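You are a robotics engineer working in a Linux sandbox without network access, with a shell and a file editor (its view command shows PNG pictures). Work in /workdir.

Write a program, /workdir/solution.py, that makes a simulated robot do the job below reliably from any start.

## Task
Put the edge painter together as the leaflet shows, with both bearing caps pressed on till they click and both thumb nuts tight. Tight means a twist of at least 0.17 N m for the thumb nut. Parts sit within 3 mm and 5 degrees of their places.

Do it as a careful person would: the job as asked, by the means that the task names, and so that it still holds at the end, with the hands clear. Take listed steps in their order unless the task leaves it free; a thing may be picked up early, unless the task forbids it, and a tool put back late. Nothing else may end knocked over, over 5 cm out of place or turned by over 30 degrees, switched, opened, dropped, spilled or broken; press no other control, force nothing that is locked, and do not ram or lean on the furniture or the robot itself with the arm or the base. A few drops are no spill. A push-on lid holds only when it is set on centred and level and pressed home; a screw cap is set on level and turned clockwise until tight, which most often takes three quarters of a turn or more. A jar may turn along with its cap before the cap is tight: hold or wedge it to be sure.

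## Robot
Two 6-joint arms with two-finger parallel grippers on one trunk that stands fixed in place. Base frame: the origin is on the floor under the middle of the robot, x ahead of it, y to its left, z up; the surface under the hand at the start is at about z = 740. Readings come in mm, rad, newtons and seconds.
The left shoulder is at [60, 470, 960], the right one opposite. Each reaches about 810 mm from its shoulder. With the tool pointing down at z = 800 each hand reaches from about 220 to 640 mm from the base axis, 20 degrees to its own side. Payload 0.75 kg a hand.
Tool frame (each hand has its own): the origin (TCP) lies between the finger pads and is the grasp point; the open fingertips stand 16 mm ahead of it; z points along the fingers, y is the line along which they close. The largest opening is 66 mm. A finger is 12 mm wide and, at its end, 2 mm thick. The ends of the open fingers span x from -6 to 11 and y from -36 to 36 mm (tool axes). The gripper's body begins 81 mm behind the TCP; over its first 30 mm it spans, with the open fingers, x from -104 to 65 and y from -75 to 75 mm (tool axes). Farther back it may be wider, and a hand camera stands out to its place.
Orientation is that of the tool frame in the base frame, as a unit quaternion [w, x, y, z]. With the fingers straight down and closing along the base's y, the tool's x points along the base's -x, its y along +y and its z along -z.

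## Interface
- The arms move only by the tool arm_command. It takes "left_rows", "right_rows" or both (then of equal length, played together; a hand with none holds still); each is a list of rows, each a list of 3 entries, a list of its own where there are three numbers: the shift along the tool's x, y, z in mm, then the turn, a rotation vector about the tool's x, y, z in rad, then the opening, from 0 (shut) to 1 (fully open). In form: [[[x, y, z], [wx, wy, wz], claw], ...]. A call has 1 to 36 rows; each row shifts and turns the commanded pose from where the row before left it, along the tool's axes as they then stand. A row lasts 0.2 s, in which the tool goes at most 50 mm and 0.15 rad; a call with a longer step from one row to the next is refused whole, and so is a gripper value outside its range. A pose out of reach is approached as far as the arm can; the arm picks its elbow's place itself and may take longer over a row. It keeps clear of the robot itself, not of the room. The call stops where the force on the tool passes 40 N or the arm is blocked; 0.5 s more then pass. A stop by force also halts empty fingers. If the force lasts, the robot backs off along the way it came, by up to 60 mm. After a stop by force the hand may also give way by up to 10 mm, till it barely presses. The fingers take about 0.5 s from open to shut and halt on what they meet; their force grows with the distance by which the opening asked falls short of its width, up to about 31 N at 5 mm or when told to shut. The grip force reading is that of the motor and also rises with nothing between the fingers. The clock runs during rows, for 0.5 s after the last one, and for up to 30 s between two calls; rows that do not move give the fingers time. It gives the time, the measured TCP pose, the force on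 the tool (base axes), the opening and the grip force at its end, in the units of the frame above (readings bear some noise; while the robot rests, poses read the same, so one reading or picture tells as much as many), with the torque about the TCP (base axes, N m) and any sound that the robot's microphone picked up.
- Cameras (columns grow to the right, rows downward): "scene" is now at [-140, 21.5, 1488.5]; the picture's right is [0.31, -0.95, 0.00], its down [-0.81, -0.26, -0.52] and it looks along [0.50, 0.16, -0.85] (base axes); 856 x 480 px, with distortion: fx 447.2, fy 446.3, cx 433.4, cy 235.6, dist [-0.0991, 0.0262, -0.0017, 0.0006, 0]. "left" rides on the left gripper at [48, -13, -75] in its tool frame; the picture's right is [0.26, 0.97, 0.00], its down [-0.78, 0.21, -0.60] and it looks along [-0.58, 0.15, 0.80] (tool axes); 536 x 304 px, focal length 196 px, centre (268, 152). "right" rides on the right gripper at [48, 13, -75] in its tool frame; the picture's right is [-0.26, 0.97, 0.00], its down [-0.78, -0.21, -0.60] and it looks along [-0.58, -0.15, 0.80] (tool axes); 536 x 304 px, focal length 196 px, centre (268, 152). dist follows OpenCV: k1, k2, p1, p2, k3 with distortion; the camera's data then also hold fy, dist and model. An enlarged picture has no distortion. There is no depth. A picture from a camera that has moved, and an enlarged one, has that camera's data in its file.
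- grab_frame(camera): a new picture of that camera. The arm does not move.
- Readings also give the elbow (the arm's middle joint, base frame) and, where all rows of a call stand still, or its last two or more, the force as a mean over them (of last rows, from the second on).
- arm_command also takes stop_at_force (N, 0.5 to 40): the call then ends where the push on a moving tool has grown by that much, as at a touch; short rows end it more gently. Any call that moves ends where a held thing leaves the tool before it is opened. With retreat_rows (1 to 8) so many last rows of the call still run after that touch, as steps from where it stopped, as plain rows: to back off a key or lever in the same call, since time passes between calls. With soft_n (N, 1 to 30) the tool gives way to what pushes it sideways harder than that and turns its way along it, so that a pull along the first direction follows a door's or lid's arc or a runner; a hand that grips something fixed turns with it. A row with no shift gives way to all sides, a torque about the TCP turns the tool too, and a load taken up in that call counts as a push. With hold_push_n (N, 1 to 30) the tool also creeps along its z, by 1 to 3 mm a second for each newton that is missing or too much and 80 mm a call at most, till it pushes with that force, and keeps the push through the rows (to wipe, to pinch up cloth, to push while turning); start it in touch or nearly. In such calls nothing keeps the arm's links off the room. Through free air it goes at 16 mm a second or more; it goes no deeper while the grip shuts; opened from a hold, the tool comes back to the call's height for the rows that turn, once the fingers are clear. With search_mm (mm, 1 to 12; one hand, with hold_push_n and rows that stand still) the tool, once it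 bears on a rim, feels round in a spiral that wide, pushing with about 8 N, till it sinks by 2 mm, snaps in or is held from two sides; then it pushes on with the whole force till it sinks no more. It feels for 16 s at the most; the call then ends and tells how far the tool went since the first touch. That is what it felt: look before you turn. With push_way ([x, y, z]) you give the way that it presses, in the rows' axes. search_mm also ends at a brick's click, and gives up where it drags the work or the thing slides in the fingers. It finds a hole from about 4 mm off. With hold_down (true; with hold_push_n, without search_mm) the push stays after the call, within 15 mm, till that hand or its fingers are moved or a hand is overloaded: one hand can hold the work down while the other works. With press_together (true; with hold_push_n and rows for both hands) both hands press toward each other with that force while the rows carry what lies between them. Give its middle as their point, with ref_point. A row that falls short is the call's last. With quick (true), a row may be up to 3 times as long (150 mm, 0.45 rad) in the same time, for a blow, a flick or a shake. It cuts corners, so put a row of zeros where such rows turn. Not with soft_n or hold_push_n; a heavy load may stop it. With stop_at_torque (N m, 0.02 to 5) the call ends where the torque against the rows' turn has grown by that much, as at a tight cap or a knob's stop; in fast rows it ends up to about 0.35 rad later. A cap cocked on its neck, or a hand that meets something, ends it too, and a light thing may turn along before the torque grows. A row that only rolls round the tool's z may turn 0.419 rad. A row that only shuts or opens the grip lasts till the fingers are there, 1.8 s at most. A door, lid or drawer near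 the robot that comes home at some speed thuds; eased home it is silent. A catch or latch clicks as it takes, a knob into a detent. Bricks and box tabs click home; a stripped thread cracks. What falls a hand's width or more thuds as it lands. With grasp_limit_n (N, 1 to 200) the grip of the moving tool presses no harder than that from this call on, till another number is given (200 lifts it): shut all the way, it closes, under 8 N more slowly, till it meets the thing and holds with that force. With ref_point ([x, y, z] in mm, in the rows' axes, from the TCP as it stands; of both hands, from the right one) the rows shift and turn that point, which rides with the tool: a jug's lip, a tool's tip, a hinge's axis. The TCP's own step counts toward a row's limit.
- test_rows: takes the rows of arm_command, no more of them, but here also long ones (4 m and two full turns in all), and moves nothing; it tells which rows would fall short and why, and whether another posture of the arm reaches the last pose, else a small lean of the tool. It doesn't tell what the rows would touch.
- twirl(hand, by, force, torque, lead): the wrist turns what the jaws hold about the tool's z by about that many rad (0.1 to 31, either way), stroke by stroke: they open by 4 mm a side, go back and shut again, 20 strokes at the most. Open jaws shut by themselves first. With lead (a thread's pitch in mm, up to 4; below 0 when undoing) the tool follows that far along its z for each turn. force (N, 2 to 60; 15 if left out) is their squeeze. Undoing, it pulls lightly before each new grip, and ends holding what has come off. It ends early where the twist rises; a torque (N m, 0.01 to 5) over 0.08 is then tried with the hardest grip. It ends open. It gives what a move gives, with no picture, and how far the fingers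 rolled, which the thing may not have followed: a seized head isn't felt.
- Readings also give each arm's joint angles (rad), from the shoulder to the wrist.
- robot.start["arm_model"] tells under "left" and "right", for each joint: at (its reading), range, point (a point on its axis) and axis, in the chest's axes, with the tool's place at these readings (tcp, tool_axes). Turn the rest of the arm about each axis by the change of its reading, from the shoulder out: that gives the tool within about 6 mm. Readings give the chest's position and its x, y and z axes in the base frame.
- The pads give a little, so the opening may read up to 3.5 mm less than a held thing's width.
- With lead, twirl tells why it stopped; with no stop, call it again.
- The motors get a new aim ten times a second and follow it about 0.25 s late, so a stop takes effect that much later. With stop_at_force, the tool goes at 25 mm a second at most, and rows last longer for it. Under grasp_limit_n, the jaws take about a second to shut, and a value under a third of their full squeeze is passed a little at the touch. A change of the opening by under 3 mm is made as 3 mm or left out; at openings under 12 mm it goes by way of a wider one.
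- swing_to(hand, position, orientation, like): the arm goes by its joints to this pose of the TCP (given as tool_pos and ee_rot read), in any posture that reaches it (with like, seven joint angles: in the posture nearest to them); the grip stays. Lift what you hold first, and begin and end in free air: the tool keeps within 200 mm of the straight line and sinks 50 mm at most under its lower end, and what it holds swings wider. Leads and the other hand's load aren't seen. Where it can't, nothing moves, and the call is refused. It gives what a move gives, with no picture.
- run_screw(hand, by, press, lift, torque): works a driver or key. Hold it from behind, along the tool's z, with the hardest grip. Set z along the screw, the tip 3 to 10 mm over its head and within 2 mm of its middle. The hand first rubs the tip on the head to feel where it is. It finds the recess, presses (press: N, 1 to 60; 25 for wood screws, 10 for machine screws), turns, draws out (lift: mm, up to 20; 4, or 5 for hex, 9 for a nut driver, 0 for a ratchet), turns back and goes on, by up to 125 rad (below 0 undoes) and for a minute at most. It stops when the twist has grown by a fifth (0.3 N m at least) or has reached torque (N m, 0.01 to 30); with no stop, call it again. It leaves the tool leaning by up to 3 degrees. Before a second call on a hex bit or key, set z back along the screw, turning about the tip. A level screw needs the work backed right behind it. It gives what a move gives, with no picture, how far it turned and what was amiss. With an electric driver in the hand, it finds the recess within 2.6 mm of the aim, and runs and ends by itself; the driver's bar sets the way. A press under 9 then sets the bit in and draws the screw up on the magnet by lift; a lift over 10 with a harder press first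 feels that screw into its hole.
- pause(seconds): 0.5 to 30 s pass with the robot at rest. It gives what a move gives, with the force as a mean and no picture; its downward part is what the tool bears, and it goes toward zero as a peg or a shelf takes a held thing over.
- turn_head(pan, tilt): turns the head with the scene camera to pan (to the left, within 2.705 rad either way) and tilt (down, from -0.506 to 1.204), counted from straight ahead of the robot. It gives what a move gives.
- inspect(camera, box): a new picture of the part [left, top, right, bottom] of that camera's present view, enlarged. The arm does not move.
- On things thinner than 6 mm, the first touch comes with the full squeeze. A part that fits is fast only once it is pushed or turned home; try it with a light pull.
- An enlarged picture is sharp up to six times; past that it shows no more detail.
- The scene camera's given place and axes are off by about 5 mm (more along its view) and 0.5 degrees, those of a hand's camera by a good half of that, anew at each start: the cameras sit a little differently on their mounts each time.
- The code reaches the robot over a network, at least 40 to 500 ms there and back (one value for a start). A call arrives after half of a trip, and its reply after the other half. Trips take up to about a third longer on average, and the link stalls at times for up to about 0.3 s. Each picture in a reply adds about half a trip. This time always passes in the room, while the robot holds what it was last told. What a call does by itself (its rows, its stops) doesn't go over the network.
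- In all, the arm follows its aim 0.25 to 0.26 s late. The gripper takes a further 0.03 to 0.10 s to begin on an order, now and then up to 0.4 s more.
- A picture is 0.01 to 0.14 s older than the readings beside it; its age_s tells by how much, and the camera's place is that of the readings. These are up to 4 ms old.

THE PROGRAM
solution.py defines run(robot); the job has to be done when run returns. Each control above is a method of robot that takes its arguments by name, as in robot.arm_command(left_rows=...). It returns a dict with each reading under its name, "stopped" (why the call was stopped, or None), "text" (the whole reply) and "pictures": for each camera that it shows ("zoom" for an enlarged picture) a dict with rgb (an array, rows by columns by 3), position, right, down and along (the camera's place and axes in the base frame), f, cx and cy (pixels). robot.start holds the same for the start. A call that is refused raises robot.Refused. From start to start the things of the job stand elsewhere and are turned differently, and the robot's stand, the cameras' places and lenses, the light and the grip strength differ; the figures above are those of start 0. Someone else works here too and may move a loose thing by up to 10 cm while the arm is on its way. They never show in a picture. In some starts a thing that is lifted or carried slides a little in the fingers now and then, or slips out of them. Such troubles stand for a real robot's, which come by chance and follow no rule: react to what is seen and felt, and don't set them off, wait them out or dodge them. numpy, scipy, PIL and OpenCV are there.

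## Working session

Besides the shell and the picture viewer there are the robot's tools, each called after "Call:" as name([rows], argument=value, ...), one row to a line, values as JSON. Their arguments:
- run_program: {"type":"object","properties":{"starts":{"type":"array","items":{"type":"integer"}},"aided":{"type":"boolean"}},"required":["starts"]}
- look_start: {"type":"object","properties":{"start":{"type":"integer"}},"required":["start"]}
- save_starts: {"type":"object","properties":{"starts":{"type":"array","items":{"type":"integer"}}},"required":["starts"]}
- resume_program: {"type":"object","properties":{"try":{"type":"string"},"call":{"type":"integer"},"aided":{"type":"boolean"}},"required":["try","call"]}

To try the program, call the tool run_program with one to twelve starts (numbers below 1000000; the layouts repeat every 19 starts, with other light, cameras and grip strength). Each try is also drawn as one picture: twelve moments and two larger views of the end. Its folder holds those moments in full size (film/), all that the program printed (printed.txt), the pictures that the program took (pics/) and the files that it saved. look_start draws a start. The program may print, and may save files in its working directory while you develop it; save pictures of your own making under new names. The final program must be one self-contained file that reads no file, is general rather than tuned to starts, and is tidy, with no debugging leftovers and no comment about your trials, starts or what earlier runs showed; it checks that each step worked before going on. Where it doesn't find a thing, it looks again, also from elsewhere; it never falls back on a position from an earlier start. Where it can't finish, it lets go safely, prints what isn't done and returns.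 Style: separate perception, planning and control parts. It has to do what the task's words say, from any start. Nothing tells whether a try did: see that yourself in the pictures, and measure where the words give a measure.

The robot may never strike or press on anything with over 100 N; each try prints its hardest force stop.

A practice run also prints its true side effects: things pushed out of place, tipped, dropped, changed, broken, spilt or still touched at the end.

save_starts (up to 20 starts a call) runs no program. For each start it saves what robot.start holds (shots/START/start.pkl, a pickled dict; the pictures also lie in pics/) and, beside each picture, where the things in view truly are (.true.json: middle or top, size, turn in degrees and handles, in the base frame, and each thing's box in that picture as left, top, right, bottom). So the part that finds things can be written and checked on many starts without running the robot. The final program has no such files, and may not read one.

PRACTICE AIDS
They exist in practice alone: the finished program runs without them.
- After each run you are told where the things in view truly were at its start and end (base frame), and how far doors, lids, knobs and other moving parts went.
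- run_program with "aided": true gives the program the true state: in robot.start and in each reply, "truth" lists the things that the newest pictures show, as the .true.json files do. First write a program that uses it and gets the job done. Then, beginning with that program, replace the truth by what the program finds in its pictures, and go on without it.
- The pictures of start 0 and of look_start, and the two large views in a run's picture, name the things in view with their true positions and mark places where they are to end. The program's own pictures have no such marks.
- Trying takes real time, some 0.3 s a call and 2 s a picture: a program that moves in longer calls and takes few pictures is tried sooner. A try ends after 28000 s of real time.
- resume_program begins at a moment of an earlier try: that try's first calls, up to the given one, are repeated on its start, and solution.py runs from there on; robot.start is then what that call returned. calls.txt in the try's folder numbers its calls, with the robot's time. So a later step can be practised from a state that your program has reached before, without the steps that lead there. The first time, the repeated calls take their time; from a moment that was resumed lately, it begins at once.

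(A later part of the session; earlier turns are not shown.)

```bash
cd /workdir && cat src/g_find.py src/h_sight.py
```

```text
class Finder:
    """Searches one picture for loose things: first for their colours, then for their edges."""
    STEP, SURE = 2.0, 0.6
    AREA = grid((-230, -380), (230, 350), STEP)

    def __init__(self, picture, camera, mat, hiders):
        self.picture, self.camera, self.mat = picture, camera, mat
        self.hiders = [Body(b.shape, b.pose, shown=False) for b in hiders]
        self.view = inv(camera.pose @ picture.drift)
        bare = apply(mat, grid((-180, -220), (160, 220), 10).reshape(-1, 3))
        bare = bare[self._in_view(bare)]
        grey = np.median(self._at(picture.rgb, bare) if len(bare) > 20 else picture.rgb.reshape(-1, 3), 0)
        red, green, blue = np.moveaxis(np.log((cv2.GaussianBlur(picture.rgb, (0, 0), 0.8) + 6) / (grey + 6)), -1, 0)
        self.colours = np.dstack([(red + green + blue) / 3, red - green, green - blue])

    def _at(self, image, points):
        pixels = self.picture.project(apply(self.view, points))
        return self.picture.sample(image, pixels if points.ndim > 2 else pixels[None]).reshape(points.shape[:-1] + image.shape[2:])

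    def _in_view(self, points):
        seen = apply(self.view, points)
        visible = (seen[:, 2] > 25) & self.picture.contains(self.picture.project(seen))
        for body in self.hiders + [self.camera] * (self.camera.shape is not None):
            keep = np.flatnonzero(visible)
            visible[keep] = ~body.shape.hides(apply(inv(body.pose), points[keep]), inv(self.view @ body.pose)[:3, 3])
        return visible

    def _likeness(self, kind):
        return np.exp(-0.7 * (((self.colours - kind.colour[0]) / kind.colour[1]) ** 4).sum(2)).astype(np.float32)

    def seeds(self, kind, count):
        """The points of the table at which the kind's footprint best covers its colour."""
        height = min(apply(kind.rests[0], kind.shape.skin)[:, 2].mean(), 12)
        points = apply(self.mat, self.AREA + height * EZ)
        plan = self._at(self._likeness(kind), points)
        coloured = plan > 0.2
        coloured[coloured] = self._in_view(points[coloured])
        plan, heat = plan * coloured, np.zeros_like(plan)
        half = self.STEP * int(kind.radius / self.STEP + 8)
        cells = grid((-half, -half), (half, half), self.STEP)
        for yaw in kind.headings(kind.rests[0])[::2]:
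            back = inv(turn(EZ, yaw) @ kind.rests[0])
            inside = kind.shape.hides(apply(back, cells.reshape(-1, 3)), apply(back, 1e5 * EZ)).reshape(cells.shape[:2]).astype(np.float32)
            rim = cv2.dilate(inside, np.ones((11, 11))) - cv2.dilate(inside, np.ones((5, 5)))
            heat = np.maximum(heat, cv2.filter2D(plan, -1, inside / inside.sum() - rim / rim.sum()))
        heat[(self.AREA[..., 0] > 190) | (self.AREA[..., 1] > 304) | (self.AREA[..., 1] < -350)] = 0
        seeds, least = [], max(0.12, 0.25 * heat.max())
        while len(seeds) < count and heat.max() > least:
            row, column = np.unravel_index(heat.argmax(), heat.shape)
            seeds.append(points[row, column] - height * EZ)
            cv2.circle(heat, (int(column), int(row)), int(kind.radius / self.STEP) + 1, 0.0, -1)
        return seeds

    def _guesses(self, kind, rest, seed):
        """The two poses near the seed in which the edges of a thing in this rest agree best with the picture."""
        span = 6 + 0.25 * kind.radius
        steps = np.linspace(-span, span, 2 * int(span / 2.2) + 1)
        shifts = np.array([shift(x, y) for x in steps for y in steps])
        reach = int(np.clip(2.2 * self.picture.f / apply(self.view, seed)[2], 2, 10))
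        stride = 1 + len(kind.shape.samples) // 250
        middle = (apply(rest, kind.shape.skin).max(0) + apply(rest, kind.shape.skin).min(0)) * (0.5, 0.5, 0)
        options = []
        for yaw in kind.headings(rest):
            place = pose(seed, rot(EZ * yaw)) @ pose(-middle) @ rest
            trace = Traces(self.picture, self.camera, [Body(kind.shape, place)] + self.hiders, 0, stride)
            if len(trace.body) > 10:
                scores = self.picture.agreement(self.view @ shifts @ place, trace.points, trace.direction, trace.weight, reach)
                options.append((scores.max(), shifts[scores.argmax()] @ place))
        return [place for _, place in sorted(options, key=lambda option: -option[0])[:2]]

    def _overlap(self, body, likeness):
        """How well the body's silhouette and the patch of its colour cover each other, from 0 to 1."""
        eye, skin = inv(self.view)[:3, 3], apply(body.pose, body.shape.skin)
        shadow = eye + (skin - eye) * (eye[2] - self.mat[2, 3]) / np.maximum(eye[2] - skin[:, 2:], 20)
        low, high = shadow.min(0)[:2] - 5, shadow.max(0)[:2] + 5
        points = grid(low, high, (high - low).max() / 45).reshape(-1, 3) + self.mat[2, 3] * EZ
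        points = points[self._in_view(points)]
        if len(points) < 50:
            return 0.0
        covered, colour = body.shape.hides(apply(inv(body.pose), points), apply(inv(body.pose), eye)), self._at(likeness, points)
        return (covered * colour).sum() / (np.maximum(covered, colour).sum() + 1e-6)

    def fits(self, kind, seed):
        """Bodies fitted near the seed in each of the kind's rests, with scores for their edges."""
        for rank, rest in enumerate(kind.rests):
            for guess in self._guesses(kind, rest, seed):
                body = Body(kind.shape, guess, spread((4, 4, 0.1), (0.1, 0.1, 8)))
                fit([self.picture], self.camera, [body] + self.hiders, (3.0, 1.8, 1.1))
                if all(body.shape.clearance(other.shape, inv(body.pose) @ other.pose) > -2 for other in self.hiders):
                    yield body, body.support * body.count / (body.count + 4) - 0.04 * (rank > 0)

    def take(self, kind, shunned=()):
        """Finds one thing of the kind, away from the shunned points, and gives its pose. From then on it hides others."""
        likeness, best, best_score = self._likeness(kind), None, self.SURE
        for seed in self.seeds(kind, 5):
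            if all(norm(seed[:2] - point[:2]) > 15 for point in shunned):
                for body, score in self.fits(kind, seed):
                    score += 0.5 * (self._overlap(body, likeness) - 0.6)
                    note("   guess", kind.name, 0, apply(inv(self.mat), body.pose[:3, 3]), body.support, body.count, score)
                    if score > best_score:
                        best, best_score = body, score
            if best_score > 0.8:
                break
        if best:
            self.hiders.append(Body(best.shape, best.pose, shown=False))
            return best.pose


def find_mat(picture):
    """The pose of this workplace's mat in a picture of the scene camera, roughly."""
    places = np.array([pose((x, y, World.TABLE), rot(EZ * yaw * DEG))
                       for x in range(320, 600, 6) for y in range(-220, 260, 6) for yaw in range(-8, 9, 2)])
    samples = MAT_OUTLINE.samples[::3]
    return places[picture.agreement(inv(picture.camera) @ places, samples[:, :3], samples[:, 3:6], samples[:, 13], 3).argmax()]


def zoom_box(picture, points, most):
    """A box of the picture's own proportions round points that are given in the camera's axes."""
    pixels = picture.project(points).clip(0, picture.size)
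    low, high = pixels.min(0), pixels.max(0)
    size = picture.size * np.clip(((high - low) / picture.size).max(), 1 / most, 0.6)
    corner = ((low + high - size) / 2).clip(0, picture.size - size)
    return [int(v) for v in (*corner, *(corner + size))]


class Sight:
    """Takes pictures and keeps the world up to date. Each look through a hand's camera also corrects that arm's calibration."""
    FOUND, GOOD = 0.45, 0.6

    def __init__(self, robot, world):
        self.robot, self.world = robot, world
        self.scene_camera = None
        self.pictures, self.camera, self.bodies = None, None, None

    def _whole(self, camera):
        return Picture(self.robot.grab_frame(camera=camera)["pictures"][camera])

    def _enlarged(self, camera, whole, points):
        zoom = Picture(self.robot.inspect(camera=camera, box=zoom_box(whole, points, 4))["pictures"]["zoom"])
        zoom.drift = inv(whole.camera) @ zoom.camera
        return zoom

    def _find_mat(self, whole, plate):
        """Finds the mat, and with it the scene camera's true pose."""
        camera = Body(None, whole.camera, spread((5, 5, 7), 0.5, whole.camera))
        loose = spread((12, 12, 0.1), (0.05, 0.05, 1.5))
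        outline = Body(MAT_OUTLINE, find_mat(whole), loose)
        fit([whole], camera, [outline, plate], (4.0, 2.5, 1.5))
        zoom = self._enlarged("scene", whole, apply(inv(camera.pose) @ outline.pose, corners((-200, -370, 0), (200, 330, 30))))
        mat = Body(MAT, outline.pose, loose)
        fit([whole, zoom], camera, [mat, plate], (3.0, 1.8, 1.1))
        note("mat", mat.pose[:2, 3], mat.support)
        if mat.support < self.FOUND:
            raise Trouble("the mat is not to be seen")
        self.world.mat, self.scene_camera = mat.pose, camera.pose
        return zoom

    def survey(self):
        """Looks over the workplace with the scene camera: checks the things that are known, and seeks the lost ones."""
        world, whole, plate = self.world, self._whole("scene"), Body(PLATE, np.eye(4), shown=False)
        if world.mat is None:
            zoom = self._find_mat(whole, plate)
        else:
            zoom = self._enlarged("scene", whole, apply(inv(self.scene_camera) @ world.mat, corners((-200, -370, 0), (200, 330, 30))))
        standing = world.standing()
        camera = Body(None, self.scene_camera, spread(1, 0.1))
        bodies = [Body(shape, thing.pose, thing.covariance + spread((1, 1, 0), (0, 0, 1))) for thing, shape in standing]
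        fit([zoom], camera, [Body(MAT, world.mat), plate] + bodies, (3.0, 1.8, 1.1))
        for (thing, _), body in zip(standing, bodies):
            if body.count >= 25 and body.support < 0.5:
                note("survey misses", thing.kind.name, body.support, body.count)
                thing.pose = None
        self._seek(zoom, Body(None, camera.pose), [plate], True)

    def _seek(self, picture, camera, hiders, wary):
        """Seeks the lost things in a picture; if wary, not where a closer look has found nothing."""
        world = self.world
        lost = world.lost()
        if not lost:
            return
        finder = Finder(picture, camera, world.mat, hiders + [Body(shape, thing.pose) for thing, shape in world.standing()])
        for thing in lost:
            kind = thing.kind
            if thing is world.frame:
                kind = Kind(kind.name, world.assembly(), kind.colour, kind.rests, twins=kind.twins[:1 + (world.wiper.seat is None)])
            if thing is world.cradle and world.roller in lost:
                place = finder.take(FULL_CRADLE)
                if place is not None:
                    thing.put(place, 2, 3)
                    world.roller.put(place @ IN_CRADLE, 2, 3)
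            if thing.pose is None:
                place = finder.take(kind, thing.empty_places if wary else ())
                if place is not None:
                    thing.put(place, 2, 4)
            if thing.pose is not None:
                thing.examined = kind is not CAP and thing.pose[2, 2] > 0.9
            note("found", kind.name, thing.pose is not None and thing.pose[:3, 3], thing.pose is not None and thing.pose[2, :3])

    def seek_nearby(self):
        """Seeks the lost things in the last look."""
        for picture in self.pictures[::-1]:
            self._seek(picture, Body(self.camera.shape, self.camera.pose), [], False)

    def _shoot(self, arm, focus):
        """A whole picture and an enlarged one of the focus, points in the tool's axes."""
        whole = self._whole(arm.hand)
        arm.note_camera(whole.camera)
        return [whole, self._enlarged(arm.hand, whole, apply(inv(arm.mount), focus))]

    def find_mount(self, arm):
        """Refines the camera's place on the hand from the edges of the fingers."""
        pictures = self._shoot(arm, corners((-5, -arm.gap / 2 - 6, -5), (12, arm.gap / 2 + 6, 20)))
        camera, fingers = Body(None, arm.mount, arm.mount_covariance), Body(Shape(1.5), np.eye(4))
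        fingers.shape.samples = Gripper.shape(arm.gap).samples
        wide_fit(pictures, camera, [fingers], camera, 1000)
        note("mount", arm.hand, fingers.support, offset(camera.pose, arm.given_mount))
        if fingers.support > self.FOUND:
            arm.mount, arm.mount_covariance = camera.pose, camera.covariance

    @staticmethod
    def _hand(arm, loaded):
        hand = Shape(1).join(Gripper.shape(arm.gap), inv(arm.mount), False)
        return hand.join(arm.load.kind.shape, inv(arm.mount) @ arm.hold, False) if loaded else hand

    def look(self, arm, focus):
        """Looks at the focus, points in the room, and tells each standing thing whether it was seen."""
        pictures = self._shoot(arm, apply(inv(arm.tool()), focus))
        standing, hand = self.world.standing(), self._hand(arm, arm.load is not None)
        for doubt in (0, 1, 4):
            arm.calibration.doubt(doubt)
            camera = Body(hand, *arm.calibration.camera(arm.q, arm.mount))
            bodies = [Body(MAT, self.world.mat)] + [Body(shape, thing.pose, thing.covariance) for thing, shape in standing]
            if doubt or np.trace(camera.covariance[:3, :3]) > 3.0 ** 2:
                wide_fit(pictures, camera, bodies, camera)
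            else:
                fit(pictures[:1], camera, bodies, (4.0, 2.5, 1.6))
                fit(pictures, camera, bodies, (3.0, 1.8, 1.1))
            quality = max(camera.support, bodies[0].support * (bodies[0].count > 120))
            if quality > self.GOOD:
                break
        self.pictures, self.camera, self.bodies = pictures, camera, {thing: body for (thing, _), body in zip(standing, bodies[1:])}
        if quality < self.FOUND or camera.count < 60:
            raise Trouble("the %s camera's view makes no sense" % arm.hand)
        arm.calibration.learn(arm.q, arm.mount, camera)
        for thing, body in self.bodies.items():
            self._adopt(thing, body)

    def _adopt(self, thing, body):
        thing.seen = body.count >= 20 and body.support > self.FOUND
        if thing.seen:
            thing.pose, thing.covariance = body.pose, body.covariance + spread((0.2, 0.2, 0.03), (0.03, 0.03, 0.15))

    def _others(self, thing):
        return [Body(body.shape, body.pose, shown=False) for other, body in self.bodies.items() if other is not thing]

    def _measure(self, thing, body, camera, wide):
        bodies, place = [body] + self._others(thing), body.pose
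        fit(self.pictures[::-1], camera, bodies, (3.0, 1.8, 1.1))
        if body.support < 0.7:
            second = Body(body.shape, place, wide)
            wide_fit(self.pictures[::-1], camera, [second] + bodies[1:], second, 4000)
            return second if second.support > body.support + 0.04 else body
        return body

    def look_at(self, arm, thing):
        """Looks at a standing thing, also if it has shifted a little. If it is not there, it is lost."""
        self.look(arm, thing.kind.box(thing.pose, 8))
        self.confirm(thing)

    def confirm(self, thing):
        """Makes sure that the last look showed a standing thing."""
        body = self.bodies[thing]
        if body.support < self.GOOD:
            body = Body(body.shape, body.prior, np.linalg.inv(body.information))
            body = self._measure(thing, body, Body(self.camera.shape, self.camera.pose), spread((7, 7, 0.1), (0.1, 0.1, 10)))
            self.bodies[thing] = body
            self._adopt(thing, body)
            note("sought", thing.kind.name, offset(body.pose, body.prior), body.support, body.count)
        if body.support < 0.5 or not thing.seen:
            thing.empty_places.append(thing.pose[:3, 3])
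            thing.pose = None
            raise Trouble("the %s is not where it was" % thing.kind.name)

    def watch_load(self, arm):
        """Looks at the thing in the hand and at what is round it, and measures how it is held."""
        thing = arm.load
        self.look(arm, thing.kind.box(arm.tool() @ arm.hold, 12))
        tool = self.camera.pose @ inv(arm.mount)
        body = Body(thing.kind.shape, tool @ arm.hold, spread((1.0, 0.5, 1.0), (1.2, 2.5, 1.2), tool))
        body = self._measure(thing, body, Body(self._hand(arm, False), self.camera.pose), spread((4, 1, 4), (4, 12, 4), tool))
        note("hold", thing.kind.name, offset(inv(tool) @ body.pose, arm.hold), body.support, body.count)
        if body.support < self.FOUND:
            raise Trouble("it is not to be seen how the %s is held" % thing.kind.name)
        arm.hold = inv(tool) @ body.pose

    def seat_error(self, arm, thing):
        """Looks at a thing that should be on its seat. Gives its measured pose on the frame, or None if it isn't seen."""
        frame = self.world.frame
        self.look(arm, thing.kind.box(frame.pose @ thing.seat, 10))
        self.confirm(frame)
        self.bodies[frame].shape = self.world.assembly(thing)
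        body = Body(thing.kind.shape, frame.pose @ thing.seat, spread(1.5, 2.5))
        body = self._measure(thing, body, Body(self.camera.shape, self.camera.pose), spread(5, 10))
        note("seated", thing.kind.name, offset(inv(frame.pose) @ body.pose, thing.seat), body.support, body.count)
        return inv(frame.pose) @ body.pose if body.support > 0.55 and body.count >= 20 else None

    def rest_of(self, arm, thing):
        """Looks closely at a thing to tell on which side it lies."""
        self.look(arm, thing.kind.box(thing.pose, 14))
        finder = Finder(self.pictures[1], Body(self.camera.shape, self.camera.pose), self.world.mat, self._others(thing))
        body, score = max(finder.fits(thing.kind, np.r_[thing.pose[:2, 3], World.TABLE]), key=lambda pair: pair[1], default=(None, 0))
        note("rest", thing.kind.name, score, body and body.pose[2, :3])
        if score > 0.55:
            self._adopt(thing, body)
            self.bodies[thing] = body
        self.confirm(thing)

    def hole_shade(self, place):
        """How bright the holes of a cap at this pose are against their face in the last look; None if that is not in view."""
        zoom = self.pictures[1]
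        view = inv(self.camera.pose @ zoom.drift) @ place
        if -unit(inv(view)[:3, 3])[2] < 0.35:
            return None
        patch = grid((-1.2, -1.2), (1.2, 1.2), 0.4).reshape(-1, 3)
        light = [zoom.sample(zoom.rgb, zoom.project(apply(view, patch + (x, 0, -6)))[None]).mean() + 3 for x in (-9, 9, -3, 3)]
        note("holes", np.array(light), -unit(inv(view)[:3, 3])[2], max(light[:2]) / min(light[2:]))
        return max(light[:2]) / min(light[2:])
```

```bash
cd /workdir && cat src/j_plan.py
```

```text
# ======================================================================== planning

class Move:
    """One transfer of a thing: which arm takes it with which of its grips, and its goal, a pose on the table or a seat.

    A thing that is hard to reach is taken askew, so that the closing fingers turn it a little on the table.
    """

    def __init__(self, thing, arm, grip, goal, seat=None, skew=0.0):
        self.thing, self.arm, self.goal, self.seat, self.skew = thing, arm, goal, seat, skew
        self.grip, self.width = thing.kind.grips[grip], thing.kind.widths[grip]
        self.wide = min(self.width + 12 + 25 * abs(skew), Gripper.WIDEST)
        self.parting = min(self.width + 5, Gripper.WIDEST)

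    def taking(self, place):
        """The pose of the tool that takes the thing from a place."""
        return skewed(place, self.skew) @ self.grip


def skewed(place, angle):
    return nudged(place, np.r_[np.zeros(5), angle])


def strain(q):
    """How badly postures suit fine work: a stretched elbow, a straight wrist, joints near their ends."""
    return (((1.2 - q[..., 2]) / 0.3).clip(0) ** 2 + ((0.7 - q[..., 4]) / 0.3).clip(0) ** 2 + ((q[..., 4] - 1.9) / 0.2).clip(0) ** 2
            + ((np.abs(q[..., 3]) - 0.7) / 0.5).clip(0) ** 2 + ((np.abs(q[..., 5]) - 2.5) / 0.4).clip(0) ** 2)


def frame_gap(places, points):
    """How far the nearest of the points keeps from the frame's foot at each of its poses."""
    local = apply(np.linalg.inv(places), points)[..., :2]
    return np.linalg.norm((np.abs(local) - FRAME.shape.skin.max(0)[:2]).clip(0), axis=-1).min(-1)


def upright(arm, point, roll):
    """The pose of the tool at a point, pointing straight down, in which its last joint reads roll."""
    tool = pose(point, OVERTURNED[:3, :3])
    return tool @ turn(EZ, arm.linkage.side * (np.nan_to_num(arm.calibration.joints(tool)[5]) - roll))


class Planner:
    """Chooses arms, grips, resting places and views."""
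    TRANSFER, STEEPEST, SKEWS = 6.0, 53 * DEG, np.array([-16, -8, 8, 16, 0]) * DEG
    PROBES = np.vstack([corners((-104, -75, -120), (65, 75, -81)), corners((-24, -50, -53), (25, 50, -37))])

    def __init__(self, world, arms):
        self.world, self.arms = world, arms
        self.random = np.random.default_rng(0)

    def _costs(self, kind, places):
        """The cost of holding a thing at each place with each arm and grip; infinite where that can't be."""
        tools = np.asarray(places)[:, None] @ kind.grips
        lean = np.arccos((-tools[..., 2, 2]).clip(-1, 1))
        possible = (lean < self.STEEPEST) & (np.abs(tools[..., 2, 1]) < 0.2)
        possible[possible] = self.world.room(apply(tools[possible], self.PROBES)).min(1) > 4
        costs = np.full((len(places), len(self.arms), len(kind.grips)), np.inf)
        for k, arm in enumerate(self.arms):
            q = arm.calibration.rough_joints(tools[possible])
            raised = arm.calibration.rough_joints(shift(z=50) @ tools[possible])
            good = arm.linkage.allows(q, 0.025) & arm.linkage.allows(raised)
            costs[:, k][possible] = np.where(good, strain(q) + (lean[possible] / (22 * DEG)) ** 2, np.inf)
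        return costs + kind.dislikes

    def _has_room(self, move, place, taking, standing):
        """Whether the open hand can come to the thing at a place to take it, or else leave it there."""
        hand, least = Gripper.shape(move.wide if taking else move.parting), 2.0 if move.seat is None else 0.5
        for back in (0, 20, 45):
            tool = (move.taking(place) if taking else place @ move.grip) @ shift(z=-back)
            if (self.world.room(apply(tool, hand.skin)).min() < 0.8 or self.world.clearance(hand, tool, standing) < least
                    or hand.clearance(move.thing.kind.shape, inv(tool) @ place) < 0.5 + abs(move.skew) * 3):
                return False
        return True

    def _widened(self, move, standing):
        """The move, with fingers that part as far at its goal as there is room for."""
        for extra in (14, 11, 8, 5):
            move.parting = min(move.width + extra, Gripper.WIDEST)
            if self._has_room(move, move.goal, False, standing):
                break
        return move

    def _stages(self, thing, path):
        """Poses on the own mat in which the thing may be put down, off the path that the frame is to take."""
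        spots = apply(self.world.mat, grid((-175, -210), (125, 210), 20).reshape(-1, 3))
        spots = spots[spots[:, 0] > 240 + thing.kind.radius / 2]
        outlines = np.vstack([apply(other.pose, shape.skin[::3])[:, :2] for other, shape in self.world.standing(thing)])
        gaps = np.linalg.norm(spots[:, None, :2] - outlines, axis=2).min(1)
        gaps = np.minimum(gaps, [frame_gap(path, spot[None]).min() - 10 for spot in spots]) - thing.kind.radius
        spots = spots[gaps > np.clip(np.sort(gaps)[-25], 8, 35)]
        return [pose(spot, rot(EZ * yaw)) @ rest for spot in self.random.permutation(spots)[:40] for rest in thing.kind.stages
                for yaw in np.arange(8) * np.pi / 4]

    def _cheapest_chain(self, costs, goals, direct):
        """The holds, each (place, arm, grip), that lead from one of the last places, by way of the middle ones, to one of
        the first few, the goals. Unless direct, only the way to the best of the middle ones."""
        first = len(costs) - len(self.SKEWS)
        worth = np.r_[np.zeros(goals), np.full(len(costs) - goals, np.inf)]
        for _ in range(3):
            worth[goals:first] = (costs[goals:first] + (costs + worth[:, None, None]).min(0)).min((1, 2)) + self.TRANSFER
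        if not direct:
            worth[:goals], worth[goals:first] = np.inf, np.minimum(worth[goals:first], 100)
        onward, places, chain = costs + worth[:, None, None], np.arange(first, len(costs)), []
        while places[0] >= goals and len(chain) < (8 if direct else 2):
            total = costs[places] + onward.min(0)
            if np.isinf(total.min()):
                return None
            k, arm, grip = np.unravel_index(total.argmin(), total.shape)
            chain += [(places[k], arm, grip), (onward[:, arm, grip].argmin(), arm, grip)]
            places = [chain[-1][0]]
        return chain

    def next_move(self, thing, direct=True, path=None):
        """The first transfer of the cheapest chain that brings a thing to its seat. Unless direct, it ends on the table."""
        kind, standing = thing.kind, self.world.standing(thing)
        path = self.world.frame.pose[None] if path is None else path
        seats = self.world.open_seats(kind)
        places = [*(path[-1] @ seats), *self._stages(thing, path)]
        first, checked = len(places), set()
        skews = np.r_[np.zeros(first), self.SKEWS]
        costs = self._costs(kind, places + [skewed(thing.pose, skew) for skew in self.SKEWS])
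        places += [thing.pose] * len(self.SKEWS)
        costs[:len(seats)] = 3 * costs[:len(seats)] + kind.misfits
        costs[len(seats):first] += 10 * (kind is ROLLER)
        costs[first:-1] += np.inf if kind.axle is not None else 5 + 20 * np.abs(skews[first:-1, None, None])
        costs[first:] += self.random.uniform(0, 2 * thing.failures + 1e-3, costs[first:].shape)
        for k, arm in enumerate(self.arms):
            if arm.load is thing:
                misses = np.abs(arm.hold @ kind.grips - np.eye(4))[:, :3] @ (30, 30, 30, 1)
                grip = (misses.sum(1) + np.abs(kind.widths - arm.load_width)).argmin()
                costs[first:] = np.inf
                costs[-1, k, grip] = 0
                checked.add((len(places) - 1, grip, True))
        for _ in range(600):
            chain = self._cheapest_chain(costs, len(seats), direct)
            if chain is None:
                break
            moves = [Move(thing, self.arms[arm], grip, places[at], seats[at] if at < len(seats) else None, skews[at]) for at, arm, grip in chain]
            for (at, _, grip), move, taking in zip(chain, moves, itertools.cycle((True, False))):
                if (at, grip, taking) not in checked and not self._has_room(move, move.goal, taking, standing):
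                    costs[at, :, grip] = np.inf
                    break
                checked.add((at, grip, taking))
            else:
                moves[0].goal, moves[0].seat = moves[1].goal, moves[1].seat
                return self._widened(moves[0], standing)
        raise Trouble("there is no way to move the " + kind.name)

    def _building_prices(self, sites):
        """How hard it is to put the remaining parts on the frame at each site."""
        prices = np.zeros(len(sites))
        for thing in self.world.things:
            if thing.kind in SEATS and not thing.done:
                seats, options = apply(sites, np.array(SEATS[thing.kind])[:, :3, 3]), []
                for arm in self.arms:
                    q = arm.calibration.rough_joints(poses(seats + 10 * EZ, np.broadcast_to(OVERTURNED[:3, :3], seats.shape + (3,))))
                    stretch = ((np.linalg.norm((seats - arm.linkage.shoulder)[..., :2], axis=-1) - 535) / 25).clip(0) ** 2
                    if thing.kind is NUT:
                        stretch = np.where(q[..., 2] > 0.7, 2 * stretch, np.inf)
                    far = thing.loose and norm((thing.pose[:3, 3] - arm.linkage.shoulder)[:2]) > 620
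                    options.append(stretch + far * (25 if thing.kind is ROLLER else self.TRANSFER / 2))
                prices += np.min(options, 0).mean(1)
        return prices

    def drag(self):
        """The move that drags the frame to the best site to build on, its path, and the things that must first be taken
        out of its way. There is no move if it may stay."""
        world, frame = self.world, self.world.frame
        steps = np.array(list(itertools.product(range(-195, 196, 15), range(-195, 196, 15), range(-60, 61, 12))))
        parts = steps[:, None] * np.linspace(0, 1, 13)[:, None]
        turns = Rotation.from_rotvec(parts.reshape(-1, 3)[:, 2:] * DEG * EZ).as_matrix().reshape(parts.shape + (3,))
        paths, moving = poses(frame.pose[:3, 3] + parts * (1, 1, 0), turns @ frame.pose[:3, :3]), steps.any(1)
        feet = apply(paths[:, -1], corners((-80, -42, 0), (80, 42, 0)))
        inside = (np.abs(apply(inv(world.mat), feet)[..., :2] - (-17, 0)) < (168, 255)).all((1, 2)) & (feet[..., 0].min(1) > 230)
        prices = self._building_prices(paths[:, -1]) + moving * (8 + np.hypot(steps[:, 0], steps[:, 1]) / 30 + np.abs(steps[:, 2]) / 15)
        kept = np.isfinite(prices) & (inside | ~moving)
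        paths, prices, moving, blocks = paths[kept], prices[kept], moving[kept], {}
        for thing, shape in world.standing(frame):
            outline = apply(thing.pose, shape.skin)
            outline = outline[ConvexHull(outline[:, :2]).vertices]
            gaps = frame_gap(paths, np.linspace(outline, np.roll(outline, 1, 0), 3).reshape(-1, 3))
            blocks[thing] = moving & (gaps.min(1) < np.minimum(14, gaps[:, 0] - 0.5))
            removal = np.inf if thing.kind in (CRADLE, ROLLER) else self.TRANSFER + 2 * thing.failures
            prices += np.where(blocks[thing], removal, np.minimum(((35 - gaps[:, -1]) / 12).clip(0) ** 2, 5))
        for site in np.argsort(prices)[:300]:
            if np.isinf(prices[site]):
                break
            if not moving[site]:
                return None, None, []
            in_way = [thing for thing, blocked in blocks.items() if blocked[site]]
            standing = [pair for pair in world.standing(frame) if pair[0] not in in_way]
            costs = self._costs(FRAME, paths[site, ::6]).max(0)
            for arm, grip in zip(*np.unravel_index(np.argsort(costs, None)[:min(np.isfinite(costs).sum(), 4)], costs.shape)):
                move = Move(frame, self.arms[arm], grip, paths[site, -1])
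                if all(self._has_room(move, place, True, standing) for place in paths[site, ::6]):
                    return self._widened(move, standing), paths[site], in_way
        raise Trouble("the frame can't be brought within reach")

    def turner(self, point):
        """The arm that can best turn a nut at this point."""
        strains = [strain(arm.calibration.joints(upright(arm, point, 0.0))) for arm in self.arms]
        return self.arms[np.nan_to_num(strains, nan=np.inf).argmin()]

    def _views(self, arm, targets, distance, lean):
        """Poses above all things in which the arm's camera looks at the targets from this far, and their strains."""
        count = len(targets)
        axes = (Rotation.from_rotvec(self.random.normal(0, lean * DEG, (count, 3)) * (1, 1, 0))
                * Rotation.from_rotvec(self.random.uniform(-np.pi, np.pi, (count, 1)) * EZ)).as_matrix() @ OVERTURNED[:3, :3]
        tools = poses(targets - (axes @ apply(arm.mount, np.reshape(distance, (-1, 1)) * EZ)[..., None])[..., 0], axes)
        q, skin = arm.calibration.rough_joints(tools), apply(tools, Gripper.shape(Gripper.WIDEST).skin[::3])
        good = arm.linkage.allows(q, 0.15) & (skin[..., 2].min(1) > World.ABOVE_ALL - 8) & (self.world.room(skin).min(1) > 30)
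        return tools[good], strain(q[good])

    def calibration_view(self, arm, first):
        """A good view of the mat in which the arm's calibration is least sure of itself. The first is high and upright."""
        targets = apply(self.world.mat, self.random.uniform((-110, -180, 0), (50, 180, 0), (1500, 3)))
        tools, strains = self._views(arm, targets, *((355, 4) if first else (255, 18)))
        steep = (tools @ arm.mount)[:, 2, 2] < -0.7
        tools = tools[np.argsort(np.maximum(strains, 1) + 9 * ~steep, kind="stable")[:25]]
        return max(tools, key=lambda tool: np.trace(arm.calibration.camera(arm.calibration.rough_joints(tool), arm.mount)[1][:3, :3]))

    def view(self, thing, point, distance, facing=EZ):
        """The arm and pose for a clear look at a point of a thing from about the side to which it is facing, and its cost."""
        options = []
        for arm in (arm for arm in self.arms if arm.load is None):
            tools, strains = self._views(arm, np.tile(point, (600, 1)), distance * self.random.uniform(1, 1.2, (600, 1)), 16)
            eyes = (tools @ arm.mount)[:, :3, 3]
            costs = strains + 20 * (0.75 - unit(eyes - point) @ facing).clip(0) + 3 * (eyes[:, 2] - point[2] < 0.6 * distance) + 0.5 * arm.parked
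            for other, shape in self.world.standing(thing):
                costs += 6 * shape.hides(apply(inv(other.pose), eyes), apply(inv(other.pose), point))
            options += [(arm, tool, cost) for tool, cost in zip(tools, costs)]
        return min(options, key=lambda option: option[2], default=(None, None, np.inf))
```

```bash
cd /workdir && cat src/k_arm.py
```

```text
# ======================================================================== control: one arm

class Arm:
    """One arm. Poses that it is given or tells are true ones, as far as its calibration knows.

    Each joint trails its command by a play that depends on the way it last moved. The arm learns these lags, and
    commands a joint that is to stay put to the middle of its play.
    """
    STIFFNESS = np.array([250.0, 165.0, 320.0, 150.0, 150.0, 50.0])
    SCATTER = np.array([0.8, 0.0, 3.0, 2.5, 2.8, 3.0]) * 1e-3
    SHOULDER, LIGHT_PUSH = np.eye(6)[1], 0.012

    def __init__(self, robot, world, hand):
        self.robot, self.world, self.hand = robot, world, hand
        self.linkage = Linkage(hand)
        self.calibration = Calibration(self.linkage)
        self.q, self.aim, self.claw, self.gap, self.twist = None, None, 1.0, Gripper.WIDEST, 0.0
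        self.load, self.hold, self.load_width = None, None, 0.0
        self.heard, self.calibrated = "", False
        self.lags, self.home = np.zeros((2, 6)), pose(self.linkage.shoulder + (270, 0, 90), rot(EY * np.pi))
        self._note(robot.start)
        self.given_mount = inv(self.linkage.tool(self.q)) @ Picture(robot.start["pictures"][hand]).camera
        self.mount, self.mount_covariance = self.given_mount, spread(3.5, 0.3)

    def _note(self, reply):
        w, *xyz = reply[self.hand + "_ee_rot"]
        tool = pose(reply[self.hand + "_tool_pos"], Rotation.from_quat([*xyz, w]).as_matrix())
        self._note_joints(self.linkage.fused(np.delete(reply[self.hand + "_joint angles"], 2), tool))
        self.gap = float(reply[self.hand + "_finger_gap"])
        self.twist = -float(self.linkage.tool(self.q)[:3, 2] @ reply[self.hand + "_wrist_torque"])
        self.heard += str(reply.get("heard") or "")

    def _note_joints(self, q):
        self.calibration.fade(0.0 if self.q is None else norm(q - self.q))
        self.q = q

    def note_camera(self, camera):
        self._note_joints(self.linkage.fused(self.q, camera @ inv(self.given_mount)))

    def tool(self):
        return self.calibration.tool(self.q)

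    def joints(self, tool):
        q = self.calibration.joints(tool)
        if not self.linkage.allows(q, -0.04):
            raise Trouble("the arm can't reach a pose")
        return q

    def _command(self, q, way):
        """The command that brings each joint to q if it moves forward (way 1), backward (-1) or not at all (0)."""
        load = self.linkage.loads(q)[1]
        lags = self.lags + 1e-3 * np.array([[-3.3, 1.3 * load - 4, -3.3, -2.8, -6, -5], [2.9, 4 * load + 13, 15, 4, 4, 3]])
        return q - (lags[0] * (1 + way) + lags[1] * (1 - way)) / 2

    def _learn(self, wanted, way):
        miss = (self.q - wanted).clip(-0.008, 0.008) * (0.3, 0.3, 0.3, 0.2, 0.2, 0.2)
        self.lags = (self.lags + miss * np.array([way > 0.9, way < -0.9])).clip(-0.015, 0.015)

    def jump(self, q):
        """Goes by the joints. This also makes the command known again after the robot has changed it."""
        command = self._command(q, np.zeros(6))
        aim = self.linkage.tool(command)
        x, y, z, w = Rotation.from_matrix(aim[:3, :3]).as_quat().tolist()
        try:
            reply = self.robot.swing_to(hand=self.hand, position=aim[:3, 3].tolist(), orientation=[w, x, y, z],
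                                        like=np.insert(command, 2, 0).tolist())
        except self.robot.Refused:
            self.aim = self.linkage.tool(self.q) if self.aim is None else self.aim
            return
        self._note(reply)
        self.aim = self.linkage.tool(self.q) if reply["stopped"] else aim

    def _play(self, aims, rest, **options):
        """Commands the poses in turn, a row each, and some rows that stand still. Tells why the robot stopped, if it did."""
        steps = [inv(before) @ after for before, after in zip([self.aim] + aims, aims)]
        rows = [[step[:3, 3].tolist(), rotvec(step).tolist(), self.claw] for step in steps + [np.eye(4)] * rest]
        for first in range(0, len(rows), 36):
            try:
                reply = self.robot.arm_command(**{self.hand + "_rows": rows[first:first + 36]}, **options)
                self._note(reply)
            except self.robot.Refused as refusal:
                reply = {"stopped": str(refusal)}
            if reply["stopped"]:
                self.aim = self.linkage.tool(self.q)
                self.jump(self.q)
                return reply["stopped"]
        self.aim = aims[-1] if aims else self.aim

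    def _send(self, commands, pace, rest=1):
        """Leads the command through joint angles, by at most pace mm a row."""
        aims = [self.aim]
        for command in commands:
            start, step = aims[-1], offset(self.linkage.tool(command), aims[-1])
            count = int(max(norm(step[:3]) / pace, norm(step[3:]) / 0.14)) + 1
            aims += [nudged(start, step * (k + 1) / count) for k in range(count)]
        reason = self._play(aims[1:], rest)
        if self.load is not None and self.gap < self.load_width - 5:
            name, self.load.held, self.load = self.load.kind.name, False, None
            raise Trouble("the %s slipped out of the fingers" % name)
        if reason:
            raise Trouble(reason)

    def _follow(self, path, pace, free=True):
        """Goes through joint readings."""
        steps = np.diff([self.q, *path], axis=0)
        ways = np.tanh(steps * len(path) / 0.003)
        commands = [self._command(q, way) for q, way in zip(path, ways)]
        if norm(offset(self.linkage.tool(self._command(self.q, ways[0])), self.aim)[:3]) > pace:
            self._send([self._command(self.q, 0.8 * ways[0])], 40, 0)
        self._send(commands, pace)
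        if free:
            self._learn(path[-1], ways[-1])

    def _line(self, tool):
        start = self.tool()
        step = offset(tool, start)
        count = int(max(norm(step[:3]) / 15, norm(step[3:]) / 0.1)) + 1
        return [self.joints(nudged(start, step * (k + 1) / count)) for k in range(count)]

    def slide(self, tool, pace=18.0, free=True):
        """Goes straight to a pose."""
        self._follow(self._line(tool), pace, free)

    def drag(self, tool):
        """Goes straight to a pose with a thing that rubs on the table."""
        self._send([self._command(q, np.zeros(6)) for q in self._line(tool)], 5.0, 2)

    def _skin(self):
        points = Gripper.shape(Gripper.WIDEST).skin
        return points if self.load is None else np.vstack([points, apply(self.hold, self.load.kind.shape.skin)])

    def _raised(self, q):
        """The posture lifted till hand and load are above all things, and drawn in as far as that needs."""
        tool, skin = self.calibration.tool(q), self._skin()
        lift = max(World.ABOVE_ALL - apply(tool, skin)[:, 2].min(), 0)
        inward = unit((self.linkage.shoulder - tool[:3, 3]) * (1, 1, 0))
        for pull in range(0, 120, 5):
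            place = pose(lift * EZ + pull * inward) @ tool
            raised = self.calibration.joints(place)
            if self.linkage.allows(raised, -0.04) and (self.world.mat is None or self.world.room(apply(place, skin)).min() > 8):
                return raised
        return q

    def travel(self, tool):
        """Goes over all things to a pose."""
        goal = self.joints(tool)
        first, last = self._raised(self.q), self._raised(goal)
        count = int(np.abs(last - first).max() / 0.12) + 1
        path = [self._raised(first + (last - first) * k / count) for k in range(count + 1)]
        path = [q for q in path if min(norm(q - self.q), norm(q - goal)) > 0.01]
        self._follow(path + [goal], 48.0 if self.load is None else 35.0)

    @property
    def parked(self):
        return self.aim is not None and norm(self.tool()[:3, 3] - self.home[:3, 3]) < 40

    def park(self):
        """Goes to rest at its own side, out of the scene camera's view."""
        if not self.parked:
            if self.aim is not None:
                self.travel(self.home)
            self.jump(self.joints(self.home))

    def _lowered(self, q, height):
        """The posture in which the shoulder alone has brought the tool to a height."""
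        q = q.copy()
        for _ in range(2):
            q[1] += (height - self.calibration.tool(q)[2, 3]) / self.linkage.jacobian(q)[2, 1]
        return q

    def poise(self, tool, above, pace=12.0):
        """Goes to where the shoulder alone still has to lower the tool by some mm to reach the pose."""
        self.slide(self.calibration.tool(self._lowered(self.joints(tool), tool[2, 3] + above)), pace)

    def line_up(self, tool, above, size, tolerance):
        """Hovers some mm above a pose, and trims the other joints till lowering the shoulder alone would meet it.

        size is that of the thing in hand.
        """
        weights, level = np.diag([1, 1, 1, 15 + 0.3 * size, 15 + 0.3 * size, size]), tool[2, 3]
        for attempt in range(12):
            landing = self._lowered(self.q, level)
            error = weights @ offset(tool @ shift(z=12), self.calibration.tool(landing) @ shift(z=12))
            if norm(error) < tolerance * (1 + 0.1 * attempt) and self.tool()[2, 3] < level + above + 6:
                break
            jacobian = weights @ self.linkage.jacobian(landing)
            reach = np.linalg.norm(jacobian - np.outer(jacobian[:, 1], jacobian[2] / jacobian[2, 1]), axis=0)
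            options = []
            for used in list(itertools.product((0, 1), (1,), (0, 1), (0, 1), (0, 1), (0, 1)))[1:]:
                step = np.linalg.lstsq(jacobian * used, error, rcond=None)[0]
                options.append((norm(jacobian @ step - error) ** 2 + 0.4 * norm(self.SCATTER * reach * used) ** 2, step * used))
            wanted = self.q + 0.85 * min(options, key=lambda option: option[0])[1] * (1 - self.SHOULDER)
            if not -3 < self.calibration.tool(wanted)[2, 3] - level - above < 5:
                wanted = self._lowered(wanted, level + above)
            way = np.sign(wanted - self.q)
            self._send([self._command(wanted, way + 0.25 * (-1) ** attempt * self.SHOULDER * (way == 0))], 40, int(way[1] != 0))
            self._learn(wanted, way)
        note("lined up", attempt, norm(error), self.tool()[2, 3] - level)

    def lower(self, height, push=0.0):
        """Lowers the tool with the shoulder alone, and commands that joint farther by the angle push.

        Tells how far above the height the tool has come to rest.
        """
        start = self.q
        self._send([self._command(start, 0.8 * self.SHOULDER)], 40, 0)
        self._send([self._command(self._lowered(start, height) + push * self.SHOULDER, self.SHOULDER)], 5.0)
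        return self.tool()[2, 3] - height

    def settle(self, tool, tolerance):
        """Comes down to a pose from just above it, and again if that ends too far off."""
        for attempt in range(3):
            if attempt:
                self.poise(tool, 5.0)
            self.line_up(tool, 5.0, 10, tolerance)
            self.lower(tool[2, 3])
            note("settled", offset(self.tool(), tool))
            if np.abs(offset(self.tool(), tool)[:3]).max() < 1.3 + tolerance:
                break

    def rub(self, radius):
        """Leads the tool round a small level circle with the wrist alone; the other joints keep up their push."""
        angles = np.linspace(0, 2 * np.pi, 9) + radius
        circle = radius * np.array([np.cos(angles), np.sin(angles), 0 * angles])
        wrist = np.linalg.solve(self.linkage.jacobian(self.q)[[0, 1, 5], 3:], circle).T
        centre = self.linkage.joints(self.aim)
        self._send([*(centre + np.r_[0, 0, 0, step] for step in wrist), centre], 40)

    def press(self, force, pace=5.0):
        """Bears down from a touch with about this force."""
        torques = self.linkage.jacobian(self.q)[2] * -1e-3 * force
        self._send([self._command(self.q, np.zeros(6)) + torques / self.STIFFNESS], pace, 3)

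    def relax(self):
        self._send([self._command(self.q, np.zeros(6))], 20, 0)

    def roll(self, angle, aside=0.0, pace=0.148, rest=0, **options):
        """Turns the hand about a line along the fingers, aside of the TCP toward its x. Tells whether it was stopped."""
        count = int(abs(angle) / pace) + 1
        aims = [self.aim @ shift(aside) @ turn(EZ, angle * (k + 1) / count) @ shift(-aside) for k in range(count)]
        return self._play(aims, rest, **options) is not None

    def open_to(self, gap):
        self.claw = float(np.clip(gap / Gripper.WIDEST, 0, 1))
        self._send([], 1, 2)

    def shut_on(self, width):
        """Shuts the fingers, and tells whether they hold something of that width."""
        self.open_to(0)
        return -4.5 < self.gap - width < 2

    def take(self, thing, width, hold):
        self.load, self.load_width, self.hold, thing.held = thing, width, hold, True

    def release(self, gap):
        if self.load is not None:
            self.load.held, self.load = False, None
        self.open_to(gap)
```

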